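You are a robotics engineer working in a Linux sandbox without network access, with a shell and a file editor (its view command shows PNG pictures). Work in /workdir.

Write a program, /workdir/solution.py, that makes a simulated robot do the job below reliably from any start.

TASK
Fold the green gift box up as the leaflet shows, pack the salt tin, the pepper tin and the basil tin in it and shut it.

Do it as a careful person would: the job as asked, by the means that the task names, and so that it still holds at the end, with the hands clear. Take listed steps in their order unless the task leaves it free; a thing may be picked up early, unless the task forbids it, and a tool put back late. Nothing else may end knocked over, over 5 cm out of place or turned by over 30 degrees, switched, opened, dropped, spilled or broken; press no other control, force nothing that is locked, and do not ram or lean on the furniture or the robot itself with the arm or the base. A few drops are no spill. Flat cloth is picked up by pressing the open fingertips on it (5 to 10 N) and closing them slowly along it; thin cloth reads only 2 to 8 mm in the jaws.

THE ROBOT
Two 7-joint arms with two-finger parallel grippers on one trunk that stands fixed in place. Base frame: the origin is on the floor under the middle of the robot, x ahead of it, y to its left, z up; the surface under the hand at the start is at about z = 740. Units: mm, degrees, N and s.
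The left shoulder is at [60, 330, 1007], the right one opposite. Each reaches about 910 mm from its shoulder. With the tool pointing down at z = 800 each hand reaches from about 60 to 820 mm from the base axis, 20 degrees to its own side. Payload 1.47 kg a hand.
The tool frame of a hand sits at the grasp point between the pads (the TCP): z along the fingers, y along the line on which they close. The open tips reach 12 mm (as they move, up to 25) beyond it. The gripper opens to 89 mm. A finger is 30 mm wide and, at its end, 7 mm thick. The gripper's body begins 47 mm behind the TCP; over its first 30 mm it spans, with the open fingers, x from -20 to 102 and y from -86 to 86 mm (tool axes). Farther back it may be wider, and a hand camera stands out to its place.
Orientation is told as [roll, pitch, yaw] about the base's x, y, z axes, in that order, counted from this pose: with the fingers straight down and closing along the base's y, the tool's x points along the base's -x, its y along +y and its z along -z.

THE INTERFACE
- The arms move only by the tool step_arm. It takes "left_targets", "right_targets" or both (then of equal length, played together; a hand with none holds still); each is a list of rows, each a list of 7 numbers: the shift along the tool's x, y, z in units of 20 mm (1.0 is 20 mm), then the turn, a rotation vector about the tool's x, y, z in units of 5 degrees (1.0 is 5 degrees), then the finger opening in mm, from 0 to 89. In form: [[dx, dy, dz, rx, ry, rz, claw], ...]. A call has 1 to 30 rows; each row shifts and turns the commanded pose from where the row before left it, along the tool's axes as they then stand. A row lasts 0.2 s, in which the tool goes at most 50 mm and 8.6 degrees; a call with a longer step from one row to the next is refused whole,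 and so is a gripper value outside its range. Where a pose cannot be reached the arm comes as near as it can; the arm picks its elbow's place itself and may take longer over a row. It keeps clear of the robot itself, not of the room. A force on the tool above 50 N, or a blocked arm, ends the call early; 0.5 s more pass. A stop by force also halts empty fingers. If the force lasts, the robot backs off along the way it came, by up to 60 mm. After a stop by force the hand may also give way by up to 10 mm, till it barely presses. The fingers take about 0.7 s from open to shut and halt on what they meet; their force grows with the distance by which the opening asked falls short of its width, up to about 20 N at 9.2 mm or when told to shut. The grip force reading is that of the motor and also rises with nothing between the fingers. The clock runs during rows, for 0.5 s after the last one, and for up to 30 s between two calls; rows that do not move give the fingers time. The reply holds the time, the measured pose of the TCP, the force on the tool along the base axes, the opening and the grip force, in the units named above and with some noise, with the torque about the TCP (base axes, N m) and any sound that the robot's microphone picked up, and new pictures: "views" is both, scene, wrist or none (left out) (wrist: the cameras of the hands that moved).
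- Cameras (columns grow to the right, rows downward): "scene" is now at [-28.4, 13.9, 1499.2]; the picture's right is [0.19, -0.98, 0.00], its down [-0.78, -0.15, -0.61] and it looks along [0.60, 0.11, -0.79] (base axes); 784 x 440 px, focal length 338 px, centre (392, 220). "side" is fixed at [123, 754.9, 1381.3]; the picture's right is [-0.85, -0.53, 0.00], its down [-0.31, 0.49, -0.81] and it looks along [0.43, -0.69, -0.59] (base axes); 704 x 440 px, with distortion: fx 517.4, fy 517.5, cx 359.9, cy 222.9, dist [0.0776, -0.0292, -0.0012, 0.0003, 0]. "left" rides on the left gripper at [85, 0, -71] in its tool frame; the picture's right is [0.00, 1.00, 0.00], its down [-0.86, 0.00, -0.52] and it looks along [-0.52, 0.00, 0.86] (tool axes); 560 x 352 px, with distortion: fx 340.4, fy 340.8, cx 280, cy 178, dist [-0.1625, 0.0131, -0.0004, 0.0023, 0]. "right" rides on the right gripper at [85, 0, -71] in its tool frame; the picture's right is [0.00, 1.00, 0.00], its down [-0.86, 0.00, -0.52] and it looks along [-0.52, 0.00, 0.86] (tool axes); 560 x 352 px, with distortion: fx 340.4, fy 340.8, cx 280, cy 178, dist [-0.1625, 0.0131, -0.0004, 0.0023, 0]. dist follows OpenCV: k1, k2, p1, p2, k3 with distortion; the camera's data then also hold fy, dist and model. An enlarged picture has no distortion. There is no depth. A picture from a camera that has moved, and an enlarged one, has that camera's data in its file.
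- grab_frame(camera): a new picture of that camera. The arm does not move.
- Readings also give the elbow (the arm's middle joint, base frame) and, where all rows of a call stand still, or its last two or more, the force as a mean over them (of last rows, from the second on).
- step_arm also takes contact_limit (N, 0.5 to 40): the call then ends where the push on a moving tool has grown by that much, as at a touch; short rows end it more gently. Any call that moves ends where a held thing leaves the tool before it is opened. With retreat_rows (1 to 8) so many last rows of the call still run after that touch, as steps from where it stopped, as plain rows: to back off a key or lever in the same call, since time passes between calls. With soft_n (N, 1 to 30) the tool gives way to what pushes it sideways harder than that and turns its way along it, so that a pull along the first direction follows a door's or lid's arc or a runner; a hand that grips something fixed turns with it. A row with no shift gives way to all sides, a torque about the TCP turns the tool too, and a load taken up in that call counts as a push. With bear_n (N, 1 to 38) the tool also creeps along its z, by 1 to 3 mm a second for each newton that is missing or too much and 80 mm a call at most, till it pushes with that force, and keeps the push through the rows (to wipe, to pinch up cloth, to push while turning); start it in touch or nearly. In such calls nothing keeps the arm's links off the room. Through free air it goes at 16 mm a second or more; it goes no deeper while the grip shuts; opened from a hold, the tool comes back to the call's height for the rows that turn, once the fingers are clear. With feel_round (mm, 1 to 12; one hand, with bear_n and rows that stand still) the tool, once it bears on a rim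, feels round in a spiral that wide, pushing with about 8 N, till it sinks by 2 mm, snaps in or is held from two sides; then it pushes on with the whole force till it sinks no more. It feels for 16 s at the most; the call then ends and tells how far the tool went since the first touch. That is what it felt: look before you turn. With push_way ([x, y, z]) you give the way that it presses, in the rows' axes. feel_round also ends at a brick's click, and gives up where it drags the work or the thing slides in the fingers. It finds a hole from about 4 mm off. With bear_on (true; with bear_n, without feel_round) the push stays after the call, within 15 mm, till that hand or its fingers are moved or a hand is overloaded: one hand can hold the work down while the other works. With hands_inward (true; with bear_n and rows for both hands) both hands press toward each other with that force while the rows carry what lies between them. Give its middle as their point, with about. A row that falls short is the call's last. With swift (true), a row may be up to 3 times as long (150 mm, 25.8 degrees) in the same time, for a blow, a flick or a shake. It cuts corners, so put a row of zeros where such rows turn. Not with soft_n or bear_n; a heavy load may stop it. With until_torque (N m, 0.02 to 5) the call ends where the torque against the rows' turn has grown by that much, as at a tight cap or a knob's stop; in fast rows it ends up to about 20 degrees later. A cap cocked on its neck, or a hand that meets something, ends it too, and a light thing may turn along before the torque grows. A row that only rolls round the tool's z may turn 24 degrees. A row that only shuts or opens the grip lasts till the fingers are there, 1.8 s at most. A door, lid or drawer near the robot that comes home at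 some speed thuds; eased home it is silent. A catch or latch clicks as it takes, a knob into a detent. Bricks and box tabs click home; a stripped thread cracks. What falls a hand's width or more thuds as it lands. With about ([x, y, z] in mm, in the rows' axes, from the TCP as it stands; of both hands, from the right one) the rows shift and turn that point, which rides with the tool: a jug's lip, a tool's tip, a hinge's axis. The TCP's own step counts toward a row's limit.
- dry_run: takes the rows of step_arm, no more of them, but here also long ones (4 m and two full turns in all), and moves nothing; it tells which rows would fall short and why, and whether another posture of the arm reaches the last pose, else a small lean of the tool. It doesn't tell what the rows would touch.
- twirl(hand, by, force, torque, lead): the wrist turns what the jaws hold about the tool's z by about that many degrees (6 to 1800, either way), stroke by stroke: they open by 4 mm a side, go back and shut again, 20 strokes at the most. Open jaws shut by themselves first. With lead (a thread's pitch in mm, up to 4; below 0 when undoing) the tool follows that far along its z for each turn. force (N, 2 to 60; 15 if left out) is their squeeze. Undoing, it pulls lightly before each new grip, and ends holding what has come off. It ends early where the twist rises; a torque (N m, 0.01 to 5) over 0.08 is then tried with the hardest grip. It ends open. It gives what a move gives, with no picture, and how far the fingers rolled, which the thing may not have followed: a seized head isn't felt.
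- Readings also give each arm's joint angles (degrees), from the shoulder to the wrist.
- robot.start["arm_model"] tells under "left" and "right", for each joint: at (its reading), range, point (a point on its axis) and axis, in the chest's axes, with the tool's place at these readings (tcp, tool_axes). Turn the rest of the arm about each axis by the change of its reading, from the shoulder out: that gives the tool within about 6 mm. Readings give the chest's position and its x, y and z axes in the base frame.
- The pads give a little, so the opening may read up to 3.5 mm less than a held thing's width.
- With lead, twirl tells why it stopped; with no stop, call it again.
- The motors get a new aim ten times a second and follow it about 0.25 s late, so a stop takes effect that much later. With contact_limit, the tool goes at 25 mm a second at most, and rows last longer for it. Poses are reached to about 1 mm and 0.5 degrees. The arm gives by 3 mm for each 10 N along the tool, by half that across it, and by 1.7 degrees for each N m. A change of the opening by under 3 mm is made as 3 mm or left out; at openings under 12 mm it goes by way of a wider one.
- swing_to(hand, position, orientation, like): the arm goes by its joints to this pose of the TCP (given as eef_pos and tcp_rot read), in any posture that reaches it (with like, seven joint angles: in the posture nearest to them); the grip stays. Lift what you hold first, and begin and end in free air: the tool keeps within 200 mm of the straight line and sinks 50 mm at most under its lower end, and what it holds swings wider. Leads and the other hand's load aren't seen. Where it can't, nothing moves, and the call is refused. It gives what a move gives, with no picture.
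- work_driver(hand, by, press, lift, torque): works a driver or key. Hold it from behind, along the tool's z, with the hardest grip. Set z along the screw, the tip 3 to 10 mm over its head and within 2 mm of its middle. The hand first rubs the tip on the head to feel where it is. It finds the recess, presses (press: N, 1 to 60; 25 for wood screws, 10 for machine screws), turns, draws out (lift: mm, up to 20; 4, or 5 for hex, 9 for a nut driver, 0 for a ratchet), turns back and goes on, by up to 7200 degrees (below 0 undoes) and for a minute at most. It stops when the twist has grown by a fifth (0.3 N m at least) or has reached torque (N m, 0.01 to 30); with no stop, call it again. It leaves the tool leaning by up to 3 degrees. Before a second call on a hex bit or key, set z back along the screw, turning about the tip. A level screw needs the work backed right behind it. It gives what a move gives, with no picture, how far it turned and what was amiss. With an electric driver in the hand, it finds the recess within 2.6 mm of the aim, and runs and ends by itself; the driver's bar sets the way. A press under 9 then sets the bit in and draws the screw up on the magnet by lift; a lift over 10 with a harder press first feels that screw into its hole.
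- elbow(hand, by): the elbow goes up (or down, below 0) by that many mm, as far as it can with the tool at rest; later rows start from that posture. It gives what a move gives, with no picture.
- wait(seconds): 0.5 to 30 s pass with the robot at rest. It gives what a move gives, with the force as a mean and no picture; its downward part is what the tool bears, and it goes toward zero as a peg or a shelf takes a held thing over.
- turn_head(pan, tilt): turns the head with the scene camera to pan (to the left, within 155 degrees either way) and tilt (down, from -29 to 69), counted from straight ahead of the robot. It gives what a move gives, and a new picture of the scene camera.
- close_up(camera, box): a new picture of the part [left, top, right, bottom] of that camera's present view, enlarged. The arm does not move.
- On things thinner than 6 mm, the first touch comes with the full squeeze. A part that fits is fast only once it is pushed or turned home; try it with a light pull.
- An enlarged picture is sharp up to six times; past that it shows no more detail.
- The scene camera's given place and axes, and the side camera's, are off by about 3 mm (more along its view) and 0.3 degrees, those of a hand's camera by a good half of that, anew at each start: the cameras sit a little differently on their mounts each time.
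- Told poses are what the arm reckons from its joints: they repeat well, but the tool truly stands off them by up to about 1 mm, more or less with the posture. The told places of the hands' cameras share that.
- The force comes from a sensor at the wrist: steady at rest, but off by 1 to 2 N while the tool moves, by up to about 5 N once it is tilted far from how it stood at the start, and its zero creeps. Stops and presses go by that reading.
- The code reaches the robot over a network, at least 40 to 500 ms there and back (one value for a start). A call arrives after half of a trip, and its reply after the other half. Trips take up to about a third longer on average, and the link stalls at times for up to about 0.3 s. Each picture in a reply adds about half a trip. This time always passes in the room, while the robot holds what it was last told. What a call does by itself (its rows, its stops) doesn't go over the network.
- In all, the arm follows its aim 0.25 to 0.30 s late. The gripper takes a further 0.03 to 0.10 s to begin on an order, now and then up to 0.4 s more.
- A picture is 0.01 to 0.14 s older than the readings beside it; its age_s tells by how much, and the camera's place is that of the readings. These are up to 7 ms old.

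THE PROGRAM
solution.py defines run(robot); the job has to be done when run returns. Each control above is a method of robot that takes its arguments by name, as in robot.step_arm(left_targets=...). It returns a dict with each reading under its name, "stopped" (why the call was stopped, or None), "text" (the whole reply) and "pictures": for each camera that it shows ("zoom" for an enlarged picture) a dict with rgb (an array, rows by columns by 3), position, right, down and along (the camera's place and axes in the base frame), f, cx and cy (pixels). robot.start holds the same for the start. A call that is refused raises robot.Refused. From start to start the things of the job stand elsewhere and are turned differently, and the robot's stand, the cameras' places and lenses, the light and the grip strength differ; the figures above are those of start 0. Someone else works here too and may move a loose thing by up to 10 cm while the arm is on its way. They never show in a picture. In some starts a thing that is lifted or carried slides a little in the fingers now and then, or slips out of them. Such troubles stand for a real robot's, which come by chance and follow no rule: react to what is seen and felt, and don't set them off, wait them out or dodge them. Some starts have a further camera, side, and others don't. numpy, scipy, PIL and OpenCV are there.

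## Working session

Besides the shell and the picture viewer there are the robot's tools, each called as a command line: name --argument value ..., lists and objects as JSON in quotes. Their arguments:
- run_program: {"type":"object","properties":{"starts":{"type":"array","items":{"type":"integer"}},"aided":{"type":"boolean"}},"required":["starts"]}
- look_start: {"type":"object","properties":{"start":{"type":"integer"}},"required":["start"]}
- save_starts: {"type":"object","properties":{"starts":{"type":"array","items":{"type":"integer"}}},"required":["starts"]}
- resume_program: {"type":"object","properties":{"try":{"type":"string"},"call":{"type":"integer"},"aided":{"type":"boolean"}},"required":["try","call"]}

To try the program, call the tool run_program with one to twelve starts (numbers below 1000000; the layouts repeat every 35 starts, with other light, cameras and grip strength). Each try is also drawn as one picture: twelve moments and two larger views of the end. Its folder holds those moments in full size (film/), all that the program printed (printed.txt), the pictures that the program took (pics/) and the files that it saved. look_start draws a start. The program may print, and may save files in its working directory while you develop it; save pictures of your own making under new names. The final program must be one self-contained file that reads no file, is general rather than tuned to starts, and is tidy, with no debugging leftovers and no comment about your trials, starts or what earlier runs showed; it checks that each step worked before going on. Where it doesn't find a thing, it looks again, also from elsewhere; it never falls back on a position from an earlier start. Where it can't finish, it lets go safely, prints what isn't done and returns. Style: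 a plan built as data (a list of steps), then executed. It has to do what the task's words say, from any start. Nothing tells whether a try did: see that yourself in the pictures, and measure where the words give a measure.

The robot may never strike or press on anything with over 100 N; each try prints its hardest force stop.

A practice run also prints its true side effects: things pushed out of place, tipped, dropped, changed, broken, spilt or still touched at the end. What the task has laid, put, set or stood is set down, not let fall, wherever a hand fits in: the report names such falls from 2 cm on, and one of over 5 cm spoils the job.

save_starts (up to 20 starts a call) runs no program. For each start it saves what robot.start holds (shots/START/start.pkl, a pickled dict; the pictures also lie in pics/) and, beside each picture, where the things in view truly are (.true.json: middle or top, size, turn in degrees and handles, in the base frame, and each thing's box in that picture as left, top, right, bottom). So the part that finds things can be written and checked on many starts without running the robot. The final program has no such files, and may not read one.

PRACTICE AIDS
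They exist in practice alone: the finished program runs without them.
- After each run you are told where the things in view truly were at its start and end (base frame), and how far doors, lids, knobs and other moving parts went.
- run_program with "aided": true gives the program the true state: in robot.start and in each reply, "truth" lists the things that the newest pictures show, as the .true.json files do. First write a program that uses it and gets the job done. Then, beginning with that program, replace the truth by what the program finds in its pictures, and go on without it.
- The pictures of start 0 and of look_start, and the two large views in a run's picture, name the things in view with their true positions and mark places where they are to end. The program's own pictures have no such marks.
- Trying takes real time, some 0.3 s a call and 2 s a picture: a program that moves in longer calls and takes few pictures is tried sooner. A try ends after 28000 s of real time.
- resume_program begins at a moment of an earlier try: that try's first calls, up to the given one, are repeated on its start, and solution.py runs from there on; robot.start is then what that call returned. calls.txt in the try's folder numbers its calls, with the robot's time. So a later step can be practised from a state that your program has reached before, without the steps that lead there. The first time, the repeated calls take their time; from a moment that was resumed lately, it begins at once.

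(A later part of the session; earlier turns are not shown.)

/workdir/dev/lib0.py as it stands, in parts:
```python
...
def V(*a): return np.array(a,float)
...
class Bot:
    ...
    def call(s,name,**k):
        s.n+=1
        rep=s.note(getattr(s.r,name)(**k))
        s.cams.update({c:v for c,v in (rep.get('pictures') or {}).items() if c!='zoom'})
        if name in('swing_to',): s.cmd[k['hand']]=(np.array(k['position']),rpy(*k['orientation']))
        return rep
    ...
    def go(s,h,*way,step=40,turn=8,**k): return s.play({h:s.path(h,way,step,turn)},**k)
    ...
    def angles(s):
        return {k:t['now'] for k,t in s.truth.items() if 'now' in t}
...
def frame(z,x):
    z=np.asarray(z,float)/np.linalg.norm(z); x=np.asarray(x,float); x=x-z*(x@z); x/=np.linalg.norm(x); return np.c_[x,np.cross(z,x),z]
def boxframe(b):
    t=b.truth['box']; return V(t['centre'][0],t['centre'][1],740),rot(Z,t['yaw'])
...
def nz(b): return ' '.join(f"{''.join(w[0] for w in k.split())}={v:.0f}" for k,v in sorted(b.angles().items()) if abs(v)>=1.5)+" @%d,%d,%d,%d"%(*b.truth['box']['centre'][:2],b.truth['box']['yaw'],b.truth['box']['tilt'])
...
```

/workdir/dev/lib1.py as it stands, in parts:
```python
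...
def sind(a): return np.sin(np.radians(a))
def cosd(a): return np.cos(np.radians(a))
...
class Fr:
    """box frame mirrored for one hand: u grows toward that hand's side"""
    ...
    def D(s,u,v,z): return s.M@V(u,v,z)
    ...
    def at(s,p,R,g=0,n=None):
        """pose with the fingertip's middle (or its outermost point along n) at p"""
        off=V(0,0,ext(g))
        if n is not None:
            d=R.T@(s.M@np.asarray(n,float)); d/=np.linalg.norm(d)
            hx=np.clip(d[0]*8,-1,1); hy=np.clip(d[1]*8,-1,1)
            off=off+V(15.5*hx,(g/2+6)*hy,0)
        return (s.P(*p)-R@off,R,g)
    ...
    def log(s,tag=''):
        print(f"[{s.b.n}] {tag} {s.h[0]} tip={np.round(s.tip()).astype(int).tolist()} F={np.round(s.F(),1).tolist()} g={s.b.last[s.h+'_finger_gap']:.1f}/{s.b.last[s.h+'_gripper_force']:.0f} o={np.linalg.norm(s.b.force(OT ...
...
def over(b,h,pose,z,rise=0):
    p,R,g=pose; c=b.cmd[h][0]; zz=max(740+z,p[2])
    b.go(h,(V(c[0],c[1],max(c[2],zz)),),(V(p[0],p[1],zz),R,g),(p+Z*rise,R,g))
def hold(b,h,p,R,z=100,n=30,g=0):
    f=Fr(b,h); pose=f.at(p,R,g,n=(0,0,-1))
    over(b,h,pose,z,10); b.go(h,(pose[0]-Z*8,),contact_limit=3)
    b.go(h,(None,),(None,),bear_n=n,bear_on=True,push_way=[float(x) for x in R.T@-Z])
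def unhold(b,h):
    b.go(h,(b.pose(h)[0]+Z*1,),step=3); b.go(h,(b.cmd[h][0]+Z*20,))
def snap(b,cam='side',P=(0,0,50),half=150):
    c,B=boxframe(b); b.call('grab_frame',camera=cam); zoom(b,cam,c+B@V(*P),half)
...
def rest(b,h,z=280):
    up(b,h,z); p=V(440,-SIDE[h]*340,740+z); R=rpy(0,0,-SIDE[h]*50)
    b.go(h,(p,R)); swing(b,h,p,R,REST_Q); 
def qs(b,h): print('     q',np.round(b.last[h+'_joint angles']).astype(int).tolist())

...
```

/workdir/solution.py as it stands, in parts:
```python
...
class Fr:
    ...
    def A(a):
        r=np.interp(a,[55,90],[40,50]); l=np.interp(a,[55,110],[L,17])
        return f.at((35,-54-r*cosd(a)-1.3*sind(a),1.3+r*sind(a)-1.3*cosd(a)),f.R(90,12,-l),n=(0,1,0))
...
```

resume_program --try "035_start2" --call 81 --aided true

```text
start 2: the program ran to its end; ended at 470 s after 125 calls; force stops 0; side effects: none; picture: runs/049_start2/film.png
truly, at the start (base frame, mm): green gift box middle [588.0, 30.0, 741.0], turned -173.0 degrees; salt tin middle [536.0, 240.0, 749.0], turned -74.0 degrees; green gift box inside top [589.0, 26.0, 743.0], turned -173.0 degrees; pepper tin middle [542.0, -304.0, 749.0], turned 0.0 degrees; basil tin middle [553.0, -385.0, 749.0], turned 28.0 degrees; green gift box right lid wing middle [509.0, -151.0, 741.0], turned to 0.0 degrees (shut 90.0, open 0.0); green gift box right front ear middle [470.0, 100.0, 741.0], turned to -0.0 degrees (shut 90.0, open 0.0); green gift box right back ear middle [490.0, -67.0, 741.0], turned to 0.0 degrees (shut 90.0, open 0.0); green gift box right outer wall middle [469.0, 15.0, 741.0], turned to -0.0 degrees (shut 90.0, open 0.0); green gift box right wall top middle [434.0, 11.0, 741.0], turned to 0.0 degrees (shut 90.0, open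 0.0); green gift box front wall middle [578.0, 114.0, 741.0], turned to 0.0 degrees (shut 90.0, open 0.0); green gift box right inner wall middle [400.0, 7.0, 741.0], turned to 0.0 degrees (shut 90.0, open 0.0); green gift box lid middle [609.0, -139.0, 741.0], turned to -0.0 degrees (shut 90.0, open 0.0); green gift box tuck flap middle [619.0, -218.0, 741.0], turned to -0.0 degrees (shut 90.0, open 0.0); green gift box back wall middle [599.0, -55.0, 741.0], turned to -0.0 degrees (shut 90.0, open 0.0); green gift box left front ear middle [686.0, 126.0, 741.0], turned to -0.0 degrees (shut 90.0, open 0.0)
truly, at the end (base frame, mm): green gift box middle [483.0, 0.0, 741.0], turned -88.0 degrees; salt tin middle [650.0, 221.0, 749.0], turned -180.0 degrees; green gift box inside top [487.0, 0.0, 743.0], turned -88.0 degrees; pepper tin middle [542.0, -304.0, 749.0], turned 0.0 degrees; basil tin middle [553.0, -385.0, 749.0], turned 28.0 degrees; green gift box left lid wing middle [549.0, 103.0, 855.0], turned to 0.4 degrees (shut 90.0, open 0.0); green gift box right lid wing middle [556.0, -97.0, 855.0], turned to -0.3 degrees (shut 90.0, open 0.0); green gift box left wall top middle [479.0, 85.0, 805.0], turned to 86.3 degrees (shut 90.0, open 0.0); green gift box right wall top middle [486.0, -85.0, 805.0], turned to 87.8 degrees (shut 90.0, open 0.0); green gift box left outer wall middle [479.0, 89.0, 773.0], turned to 89.6 degrees (shut 90.0, open 0.0); green gift box right outer wall middle [486.0, -88.0, 773.0], turned to 89.6 degrees (shut 90.0, open 0.0); green gift box left inner wall middle [480.0, 81.0, 774.0], turned to 93.0 degrees (shut 90.0, open 0.0); green gift box right inner wall middle [486.0, -81.0, 774.0], turned to 91.5 degrees (shut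 90.0, open 0.0); green gift box left back ear middle [510.0, 86.0, 772.0], turned to 89.5 degrees (shut 90.0, open 0.0); green gift box tuck flap middle [576.0, 4.0, 931.0], turned to -1.2 degrees (shut 90.0, open 0.0); green gift box lid middle [553.0, 3.0, 855.0], turned to -16.1 degrees (shut 90.0, open 0.0)
truly, parts that move: green gift box right lid wing turns from 90 (shut) to 0 (open) degrees: 0 at the start, -4.5 to 2.3 on the way, -0.3 at the end; green gift box right front ear turns from 90 (shut) to 0 (open) degrees: -0 at the start, -23.9 to 147.9 on the way, 87.8 at the end; green gift box right back ear turns from 90 (shut) to 0 (open) degrees: 0 at the start, -1.1 to 155.5 on the way, 89.5 at the end; green gift box right outer wall turns from 90 (shut) to 0 (open) degrees: -0 at the start, -0 to 90.4 on the way, 89.6 at the end; green gift box right wall top turns from 90 (shut) to 0 (open) degrees: 0 at the start, 0 to 88.9 on the way, 87.8 at the end; green gift box front wall turns from 90 (shut) to 0 (open) degrees: 0 at the start, 0 to 90.1 on the way, 89.7 at the end; green gift box right inner wall turns from 90 (shut) to 0 (open) degrees: 0 at the start, 0 to 119.2 on the way, 91.5 at the end; green gift box lid turns from 90 (shut) to 0 (open) degrees: -0 at the start, -16.1 to 8.8 on the way, -16.1 at the end
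t=34 @484,0,-90,0
[87] 10 l tip=[85, 20, 29] F=[3.7, -4.9, 9.3] g=11.6/13 o=4|bw=80 fw=90 lbe=90 lfe=88 liw=119 low=90 lwt=61 l=6 rbe=87 rfe=88 riw=66 rlw=-4 row=50 rwt=34 @478,0,-93,0
[88] 14 l tip=[85, 20, 29] F=[5.4, -6.4, 14.4] g=11.6/13 o=4|bw=81 fw=90 lbe=90 lfe=88 liw=119 low=90 lwt=61 l=6 rbe=87 rfe=88 riw=66 rlw=-4 row=50 rwt=34 @478,0,-93,0
[89] 20 l tip=[84, 22, 22] F=[2.5, -2.3, 8.1] g=12.0/6 o=4|bw=81 fw=90 lbe=90 lfe=88 liw=118 low=90 lwt=61 l=6 rbe=87 rfe=88 riw=66 rlw=-4 row=50 rwt=34 @479,0,-93,0
[90] 25 l tip=[84, 22, 20] F=[6.9, -7.1, 25.2] g=12.0/9 o=4|bw=81 fw=90 lbe=90 lfe=88 liw=114 low=90 lwt=65 l=6 rbe=87 rfe=88 riw=66 rlw=-4 row=50 rwt=34 @479,0,-93,0
[91] 30 l tip=[84, 22, 19] F=[7.6, -7.7, 29.2] g=12.3/10 o=4|bw=82 fw=90 lbe=90 lfe=88 liw=111 low=90 lwt=69 l=6 rbe=87 rfe=88 riw=66 rlw=-4 row=50 rwt=34 @479,0,-93,0
[92] 35 l tip=[84, 22, 18] F=[8.6, -8.6, 33.7] g=12.3/10 o=4|bw=82 fw=90 lbe=90 lfe=88 liw=104 low=90 lwt=76 l=6 rbe=87 rfe=88 riw=66 rlw=-4 row=50 rwt=34 @479,0,-93,0
    heard: click, click
[94] home l tip=[83, 23, 16] F=[3.2, -5.9, 26.9] g=14.4/2 o=2|bw=88 fw=90 lbe=90 lfe=88 liw=92 low=90 lwt=88 l=6 rbe=87 rfe=88 riw=66 rlw=-3 row=50 rwt=34 @481,0,-91,0
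[99] open r tip=[88, 68, 118] F=[0.3, -0.5, 0.3] g=59.7/0 o=6|bw=88 fw=90 lbe=90 lfe=88 liw=93 low=90 lwt=87 l=6 rbe=87 rfe=88 riw=66 row=50 rwt=34 @483,1,-88,0
[105] regain r tip=[68, 4, 43] F=[1.7, -0.8, 1.5] g=58.0/1 o=2|bw=88 fw=90 lbe=90 lfe=88 liw=93 low=90 lwt=87 l=-16 rbe=91 rfe=88 riw=72 row=81 rwt=37 @483,2,-88,0
[106] 150 r tip=[75, 19, 33] F=[-0.8, -0.5, 1.1] g=32.9/0 o=1|bw=88 fw=90 lbe=90 lfe=88 liw=93 low=90 lwt=88 l=-16 rbe=89 rfe=88 riw=101 row=87 rwt=48 @483,0,-88,0
[107] 172 r tip=[82, 21, 29] F=[-1.2, -0.2, 0.1] g=16.3/1 o=3|bw=88 fw=90 lbe=90 lfe=88 liw=93 low=90 lwt=88 l=-16 rbe=90 rfe=88 riw=115 row=90 rwt=56 @483,0,-88,0
   left the tool 4
[109] 10 r tip=[84, 22, 26] F=[-0.6, -0.4, -0.3] g=9.7/1 o=1|bw=88 fw=90 lbe=90 lfe=88 liw=93 low=90 lwt=88 l=-16 rbe=90 rfe=88 riw=119 row=90 rwt=60 @483,0,-88,0
    heard: click, click
[110] 14 r tip=[84, 22, 18] F=[1.0, -2.8, 10.9] g=9.7/2 o=1|bw=88 fw=90 lbe=90 lfe=88 liw=93 low=90 lwt=88 l=-16 rbe=90 rfe=88 riw=100 row=90 rwt=80 @483,0,-88,0
[112] home r tip=[82, 21, 16] F=[4.7, -7.0, 27.2] g=13.7/0 o=1|bw=89 fw=90 lbe=90 lfe=88 liw=93 low=90 lwt=88 l=-16 rbe=90 rfe=88 riw=92 row=90 rwt=89 @483,0,-87,0
bw=89 fw=90 lbe=90 lfe=88 liw=93 low=90 lwt=86 l=-16 rbe=90 rfe=88 riw=92 row=90 rwt=88 @483,0,-88,0
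```

```bash
cd /workdir; cat > dev/pr.sh <<'E'
#!/bin/bash
# pr.sh [n lines from end] : compact print of the newest run
d=$(ls -d /workdir/runs/* | tail -1); grep -v '^     q' $d/printed.txt | tail -${1:-200} | cut -c1-${2:-175}
E
chmod +x dev/pr.sh; dev/pr.sh | sed 's/ o=[0-9]*|/|/' | head -48
```

```text
lfe=-24 rfe=-24 rlw=2 @484,-1,-88,0
bw=80 fw=89 lfe=-24 l=7 rfe=-24 rlw=2 @484,-1,-88,0
[15] fix r tip=[35, -54, 36] F=[0.5, -0.4, -0.1] g=2.9/25|bw=80 fw=90 lfe=-24 l=7 rfe=-24 rlw=2 @483,-1,-88,0
[19] top 158 l tip=[49, 27, 16] F=[0.7, -0.7, 0.1] g=0.0/21|bw=73 fw=90 lbe=152 lfe=-24 l=7 rfe=-24 rlw=2 @484,-1,-88,0
[20]  l tip=[107, 33, 16] F=[0.1, -0.3, 0.0] g=0.0/21|bw=73 fw=90 lbe=90 lfe=-24 l=7 rfe=-24 rlw=2 @484,-1,-88,0
[24] top 150 l tip=[70, -29, 18] F=[0.7, 0.3, -0.2] g=0.0/21|bw=73 fw=90 lbe=90 lfe=149 l=7 rfe=-24 rlw=2 @483,-1,-88,0
[25]  l tip=[111, -26, 18] F=[-0.3, -0.3, -0.1] g=0.0/21|bw=73 fw=90 lbe=90 lfe=88 l=7 rfe=-24 rlw=2 @483,-1,-88,0
bw=72 fw=90 lbe=90 lfe=88 l=7 rfe=-24 @483,-1,-88,0
[39] fix l tip=[35, -54, 36] F=[0.1, -0.2, -0.2] g=2.9/25|bw=72 fw=90 lbe=90 lfe=88 l=7 rfe=-24 @483,-1,-88,1
[43] top 158 r tip=[48, 29, 17] F=[1.0, -1.4, 0.2] g=0.0/23|bw=73 fw=89 lbe=90 lfe=88 l=7 rbe=155 rfe=-24 @484,-1,-88,1
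[44]  r tip=[107, 36, 17] F=[0.3, -0.6, 0.1] g=0.0/23|bw=73 fw=90 lbe=90 lfe=88 l=7 rbe=92 rfe=-24 @483,-2,-88,1
[48] top 150 r tip=[70, -29, 18] F=[0.4, 0.8, 0.2] g=0.0/22|bw=73 fw=90 lbe=90 lfe=88 l=7 rbe=92 rfe=148 @482,-2,-88,0
[49]  r tip=[111, -25, 19] F=[-0.1, 0.1, 0.4] g=0.0/23|bw=73 fw=90 lbe=90 lfe=88 l=7 rbe=92 rfe=88 @482,-1,-88,0
[55] tilt r tip=[226, 3, 18] F=[0.5, -0.8, 0.2] g=0.0/23|bw=73 fw=90 lbe=90 lfe=88 low=9 l=7 rbe=92 rfe=88 @482,1,-88,11
[57] under r tip=[201, 4, 10] F=[1.0, -0.7, -0.5] g=0.0/23|bw=73 fw=90 lbe=90 lfe=88 l=7 rbe=92 rfe=88 riw=6 row=12 rwt=7 @482,-1,-88,0
[58]  r tip=[93, 4, 99] F=[0.9, -0.3, 0.4] g=0.0/22|bw=73 fw=90 lbe=90 lfe=88 l=7 rbe=92 rfe=89 riw=6 row=85 rwt=7 @483,-1,-88,0
[59] 90 r tip=[68, 4, 48] F=[1.1, -0.2, 2.2] g=61.9/1|bw=73 fw=90 lbe=90 lfe=88 l=7 rbe=100 rfe=90 riw=18 row=90 rwt=67 @483,0,-88,0
[60] 150 r tip=[75, 17, 35] F=[-2.2, -2.0, 2.8] g=33.6/0|bw=73 fw=89 lbe=90 lfe=88 l=7 rbe=89 rfe=89 riw=100 row=89 rwt=45 @486,0,-87,0
[61] 172 r tip=[80, 20, 32] F=[-4.0, -3.8, 6.4] g=21.7/25|bw=73 fw=89 lbe=90 lfe=88 l=7 rbe=89 rfe=90 riw=116 row=90 rwt=46 @485,-1,-87,0
[63] sprung r tip=[109, 3, 69] F=[0.5, -0.5, -0.1] g=87.6/0|bw=73 fw=90 lbe=90 lfe=88 l=7 rbe=87 rfe=88 riw=66 row=51 rwt=34 @483,-1,-88,0
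bw=73 fw=90 lbe=90 lfe=88 l=7 rbe=87 rfe=88 riw=66 row=51 rwt=34 @483,-1,-88,0
[77] wingfix r tip=[88, 71, 118] F=[0.3, -0.5, 1.0] g=2.9/25|bw=76 fw=90 lbe=90 lfe=88 l=9 rbe=87 rfe=88 riw=66 row=51 rwt=34 @481,-1,-89,0
[79] tilt l tip=[225, 4, 18] F=[0.0, -0.4, -0.4] g=0.0/23|bw=77 fw=90 lbe=90 lfe=88 l=8 rbe=87 rfe=88 riw=66 row=50 rwt=34 @482,-3,-89,11
[81] under l tip=[201, 4, 10] F=[0.5, -0.6, -0.9] g=0.0/23|bw=77 fw=90 lbe=90 lfe=88 liw=6 low=12 lwt=6 l=8 rbe=87 rfe=88 riw=66 row=50 rwt=34 @480,-1,-89,1
[82]  l tip=[93, 4, 100] F=[1.0, -0.6, -0.2] g=0.0/23|bw=77 fw=90 lbe=90 lfe=88 liw=5 low=84 lwt=6 l=8 rbe=87 rfe=88 riw=66 row=50 rwt=34 @479,-3,-87,2
[83] 90 l tip=[68, 4, 48] F=[0.3, -0.1, 1.8] g=61.9/1|bw=79 fw=90 lbe=92 lfe=88 liw=39 low=90 lwt=50 l=6 rbe=87 rfe=88 riw=66 rlw=2 row=50 rwt=34 @479,-5,-86,0
[84] 150 l tip=[77, 20, 34] F=[1.1, 0.1, 2.3] g=29.6/2|bw=79 fw=90 lbe=89 lfe=88 liw=85 low=88 lwt=66 l=6 rbe=87 rfe=88 riw=66 row=50 rwt=34 @484,-1,-89,0
[85] 172 l tip=[83, 21, 30] F=[1.1, -0.5, 0.6] g=15.6/6|bw=79 fw=90 lbe=90 lfe=88 liw=111 low=90 lwt=60 l=6 rbe=87 rfe=88 riw=66 rlw=-2 row=50 rwt=34 @484,0,-90,0
[87] 10 l tip=[85, 20, 29] F=[3.7, -4.9, 9.3] g=11.6/13|bw=80 fw=90 lbe=90 lfe=88 liw=119 low=90 lwt=61 l=6 rbe=87 rfe=88 riw=66 rlw=-4 row=50 rwt=34 @478,0,-93,0
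[88] 14 l tip=[85, 20, 29] F=[5.4, -6.4, 14.4] g=11.6/13|bw=81 fw=90 lbe=90 lfe=88 liw=119 low=90 lwt=61 l=6 rbe=87 rfe=88 riw=66 rlw=-4 row=50 rwt=34 @478,0,-93,0
[89] 20 l tip=[84, 22, 22] F=[2.5, -2.3, 8.1] g=12.0/6|bw=81 fw=90 lbe=90 lfe=88 liw=118 low=90 lwt=61 l=6 rbe=87 rfe=88 riw=66 rlw=-4 row=50 rwt=34 @479,0,-93,0
[90] 25 l tip=[84, 22, 20] F=[6.9, -7.1, 25.2] g=12.0/9|bw=81 fw=90 lbe=90 lfe=88 liw=114 low=90 lwt=65 l=6 rbe=87 rfe=88 riw=66 rlw=-4 row=50 rwt=34 @479,0,-93,0
[91] 30 l tip=[84, 22, 19] F=[7.6, -7.7, 29.2] g=12.3/10|bw=82 fw=90 lbe=90 lfe=88 liw=111 low=90 lwt=69 l=6 rbe=87 rfe=88 riw=66 rlw=-4 row=50 rwt=34 @479,0,-93,0
[92] 35 l tip=[84, 22, 18] F=[8.6, -8.6, 33.7] g=12.3/10|bw=82 fw=90 lbe=90 lfe=88 liw=104 low=90 lwt=76 l=6 rbe=87 rfe=88 riw=66 rlw=-4 row=50 rwt=34 @479,0,-93,0
    heard: click, click
[94] home l tip=[83, 23, 16] F=[3.2, -5.9, 26.9] g=14.4/2|bw=88 fw=90 lbe=90 lfe=88 liw=92 low=90 lwt=88 l=6 rbe=87 rfe=88 riw=66 rlw=-3 row=50 rwt=34 @481,0,-91,0
[99] open r tip=[88, 68, 118] F=[0.3, -0.5, 0.3] g=59.7/0|bw=88 fw=90 lbe=90 lfe=88 liw=93 low=90 lwt=87 l=6 rbe=87 rfe=88 riw=66 row=50 rwt=34 @483,1,-88,0
[105] regain r tip=[68, 4, 43] F=[1.7, -0.8, 1.5] g=58.0/1|bw=88 fw=90 lbe=90 lfe=88 liw=93 low=90 lwt=87 l=-16 rbe=91 rfe=88 riw=72 row=81 rwt=37 @483,2,-88,0
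[106] 150 r tip=[75, 19, 33] F=[-0.8, -0.5, 1.1] g=32.9/0|bw=88 fw=90 lbe=90 lfe=88 liw=93 low=90 lwt=88 l=-16 rbe=89 rfe=88 riw=101 row=87 rwt=48 @483,0,-88,0
[107] 172 r tip=[82, 21, 29] F=[-1.2, -0.2, 0.1] g=16.3/1|bw=88 fw=90 lbe=90 lfe=88 liw=93 low=90 lwt=88 l=-16 rbe=90 rfe=88 riw=115 row=90 rwt=56 @483,0,-88,0
   left the tool 4
[109] 10 r tip=[84, 22, 26] F=[-0.6, -0.4, -0.3] g=9.7/1|bw=88 fw=90 lbe=90 lfe=88 liw=93 low=90 lwt=88 l=-16 rbe=90 rfe=88 riw=119 row=90 rwt=60 @483,0,-88,0
    heard: click, click
[110] 14 r tip=[84, 22, 18] F=[1.0, -2.8, 10.9] g=9.7/2|bw=88 fw=90 lbe=90 lfe=88 liw=93 low=90 lwt=88 l=-16 rbe=90 rfe=88 riw=100 row=90 rwt=80 @483,0,-88,0
[112] home r tip=[82, 21, 16] F=[4.7, -7.0, 27.2] g=13.7/0|bw=89 fw=90 lbe=90 lfe=88 liw=93 low=90 lwt=88 l=-16 rbe=90 rfe=88 riw=92 row=90 rwt=89 @483,0,-87,0
bw=89 fw=90 lbe=90 lfe=88 liw=93 low=90 lwt=86 l=-16 rbe=90 rfe=88 riw=92 row=90 rwt=88 @483,0,-88,0
```

```bash
cd /workdir; cat > dev/s_lid.py <<'E'
def lid_axes(th):
    """along the lid and its inner normal; th=0 upright, 90 shut"""
    return V(0,-sind(th),cosd(th)),V(0,-cosd(th),-sind(th))
HL=V(0,54,64.3)
def tuck_grip(g,th,t=0,s=-11,gap=0,u=15):
    l,_=lid_axes(th); e,_=lid_axes(th+t); R=frame(g.D(*-e),g.D(-1,0,0))
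    p,R,_=g.at(HL+X*u+l*105+e*s,R,0); return p,R,gap
def grasp_tuck(b,o,cB,th):
    g=Fr(b,o,cB); over(b,o,tuck_grip(g,th,s=75,gap=50),290); b.go(o,tuck_grip(g,th,gap=50),step=25)
    b.go(o,tuck_grip(g,th),(None,),(None,)); g.log('tuck'); qs(b,o)
def wing_pose(f,th,a,r=38):
    l,n=lid_axes(th); d=X*cosd(a)+n*sind(a); m=-X*sind(a)+n*cosd(a)
    return f.at(HL+X*77+l*60+d*r-m*1.3,frame(f.D(-1,0,0),f.D(*l)),0,n=m)
def fold_wing(b,h,cB,th,top=148):
    f=Fr(b,h,cB); A=lambda a: wing_pose(f,th,a); s=A(-22)
    over(b,h,(s[0]+f.D(50,0,0),s[1],0),230); b.go(h,s)
    for aa in (np.arange(-22,40,12),np.arange(50,100,12),np.r_[np.arange(110,top,12),top]):
        b.go(h,*[A(a) for a in aa],step=12); f.log(f'wing {aa[-1]}')
    b.call('wait',seconds=8); f.log('dwell')
    b.go(h,*[A(a) for a in np.r_[np.arange(top,70,-15),70]],step=15); b.go(h,(b.cmd[h][0]+f.D(70,0,0),)); f.log('off')
def leave_tuck(b,o,cB,th,t=0,s=-11):
    g=Fr(b,o,cB); b.go(o,tuck_grip(g,th,t,s,gap=40),(None,),(None,)); b.go(o,tuck_grip(g,th,t,s=75,gap=40))
def hold_wall(b,h,cB,v=-10,n=18):
    f=Fr(b,h,cB); R=f.R(20,35,0); hold(b,h,(85.5,v,65.6),R,z=160,n=n); f.log('holder')
def fold_tuck(b,o,cB,th,top=118,th1=-25):
    g=Fr(b,o,cB); b.go(o,tuck_grip(g,th,gap=16),(None,),tuck_grip(g,th,s=18,gap=16),tuck_grip(g,th,s=18),(None,),(None,))
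    T=lambda t,**k: tuck_grip(g,np.interp(t,[30,top],[th,th1]),t,18,**k)
    for tt in (np.arange(0,41,8),np.arange(48,81,8),np.r_[np.arange(88,top,8),top]):
        b.go(o,*[T(t) for t in tt]); g.log(f'tuck {tt[-1]}'); qs(b,o)
    b.call('wait',seconds=3)
    b.go(o,*[T(t) for t in np.r_[np.arange(top,65,-8),65]]); leave_tuck(b,o,cB,np.interp(65,[30,top],[th,th1]),65,18); g.log('off')
E
cat > dev/e27.py <<'E'
def look(b): b.call('grab_frame',camera='scene'); print(nz(b)); return boxframe(b)
def run(robot):
    b=Bot(robot); cB=look(b); L,R='left','right'; th=b.angles()['lid']
    grasp_tuck(b,L,cB,th); fold_wing(b,R,cB,th); rest(b,R); leave_tuck(b,L,cB,th); rest(b,L); cB=look(b); th=b.angles()['lid']
    grasp_tuck(b,R,cB,th); fold_wing(b,L,cB,th); hold_wall(b,L,cB); fold_tuck(b,R,cB,th); rest(b,R); unhold(b,L); rest(b,L)
    snap(b,'scene',(0,0,90),170); print(nz(b))
E
cat dev/lib0.py dev/lib1.py dev/s_*.py dev/e27.py > solution.py; tail -4 runs/049_start2/calls.txt
```

```text
203 465.9 s step_arm
204 468.9 s swing_to
205 469.1 s grab_frame
206 469.4 s close_up
```

resume_program --try "049_start2" --call 204 --aided true

```text
start 2: the program crashed; ended at 469 s after 1 calls; force stops 0; side effects: none; picture: runs/050_start2/film.png
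truly, at the start (base frame, mm): green gift box middle [588.0, 30.0, 741.0], turned -173.0 degrees; salt tin middle [536.0, 240.0, 749.0], turned -74.0 degrees; green gift box inside top [589.0, 26.0, 743.0], turned -173.0 degrees; pepper tin middle [542.0, -304.0, 749.0], turned 0.0 degrees; basil tin middle [553.0, -385.0, 749.0], turned 28.0 degrees; green gift box right lid wing middle [509.0, -151.0, 741.0], turned to 0.0 degrees (shut 90.0, open 0.0); green gift box right front ear middle [470.0, 100.0, 741.0], turned to -0.0 degrees (shut 90.0, open 0.0); green gift box right back ear middle [490.0, -67.0, 741.0], turned to 0.0 degrees (shut 90.0, open 0.0); green gift box right outer wall middle [469.0, 15.0, 741.0], turned to -0.0 degrees (shut 90.0, open 0.0); green gift box right wall top middle [434.0, 11.0, 741.0], turned to 0.0 degrees (shut 90.0, open 0.0); green gift box front wall middle [578.0, 114.0, 741.0], turned to 0.0 degrees (shut 90.0, open 0.0); green gift box right inner wall middle [400.0, 7.0, 741.0], turned to 0.0 degrees (shut 90.0, open 0.0); green gift box lid middle [609.0, -139.0, 741.0], turned to -0.0 degrees (shut 90.0, open 0.0); green gift box tuck flap middle [619.0, -218.0, 741.0], turned to -0.0 degrees (shut 90.0, open 0.0); green gift box back wall middle [599.0, -55.0, 741.0], turned to -0.0 degrees (shut 90.0, open 0.0); green gift box left front ear middle [686.0, 126.0, 741.0], turned to -0.0 degrees (shut 90.0, open 0.0)
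truly, at the end (base frame, mm): green gift box middle [483.0, 0.0, 741.0], turned -88.0 degrees; salt tin middle [650.0, 221.0, 749.0], turned -180.0 degrees; green gift box inside top [487.0, 0.0, 743.0], turned -88.0 degrees; pepper tin middle [542.0, -304.0, 749.0], turned 0.0 degrees; basil tin middle [553.0, -385.0, 749.0], turned 28.0 degrees; green gift box left lid wing middle [549.0, 103.0, 855.0], turned to 0.4 degrees (shut 90.0, open 0.0); green gift box right lid wing middle [556.0, -97.0, 855.0], turned to -0.3 degrees (shut 90.0, open 0.0); green gift box left wall top middle [479.0, 85.0, 805.0], turned to 86.3 degrees (shut 90.0, open 0.0); green gift box right wall top middle [486.0, -85.0, 805.0], turned to 87.8 degrees (shut 90.0, open 0.0); green gift box left outer wall middle [479.0, 89.0, 773.0], turned to 89.6 degrees (shut 90.0, open 0.0); green gift box left inner wall middle [480.0, 81.0, 774.0], turned to 93.0 degrees (shut 90.0, open 0.0); green gift box right inner wall middle [486.0, -81.0, 774.0], turned to 91.5 degrees (shut 90.0, open 0.0); green gift box left back ear middle [510.0, 86.0, 772.0], turned to 89.5 degrees (shut 90.0, open 0.0); green gift box tuck flap middle [576.0, 4.0, 931.0], turned to -1.2 degrees (shut 90.0, open 0.0); green gift box lid middle [553.0, 3.0, 855.0], turned to -16.1 degrees (shut 90.0, open 0.0); green gift box front wall middle [429.0, -2.0, 773.0], turned to 89.7 degrees (shut 90.0, open 0.0)
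truly, parts that move: green gift box right lid wing turns from 90 (shut) to 0 (open) degrees: 0 at the start, -4.5 to 2.3 on the way, -0.3 at the end; green gift box right front ear turns from 90 (shut) to 0 (open) degrees: -0 at the start, -23.9 to 147.9 on the way, 89.5 at the end; green gift box right back ear turns from 90 (shut) to 0 (open) degrees: 0 at the start, -1.1 to 155.5 on the way, 89.5 at the end; green gift box right outer wall turns from 90 (shut) to 0 (open) degrees: -0 at the start, -0 to 90.4 on the way, 89.6 at the end; green gift box right wall top turns from 90 (shut) to 0 (open) degrees: 0 at the start, 0 to 88.9 on the way, 87.8 at the end; green gift box front wall turns from 90 (shut) to 0 (open) degrees: 0 at the start, 0 to 90.1 on the way, 89.7 at the end; green gift box right inner wall turns from 90 (shut) to 0 (open) degrees: 0 at the start, 0 to 119.2 on the way, 91.5 at the end; green gift box lid turns from 90 (shut) to 0 (open) degrees: -0 at the start, -16.1 to 8.8 on the way, -16.1 at the end
lbe=90 lfe=90 liw=93 low=90 lwt=86 rbe=90 rfe=90 riw=92 row=90 rwt=88 @483,0,-88,0
Traceback (most recent call last):
  File "solution.py", line 432, in run
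    b=Bot(robot); cB=look(b); L,R='left','right'; th=b.angles()['lid']
                                                     ~~~~~~~~~~^^^^^^^
KeyError: 'lid'
```

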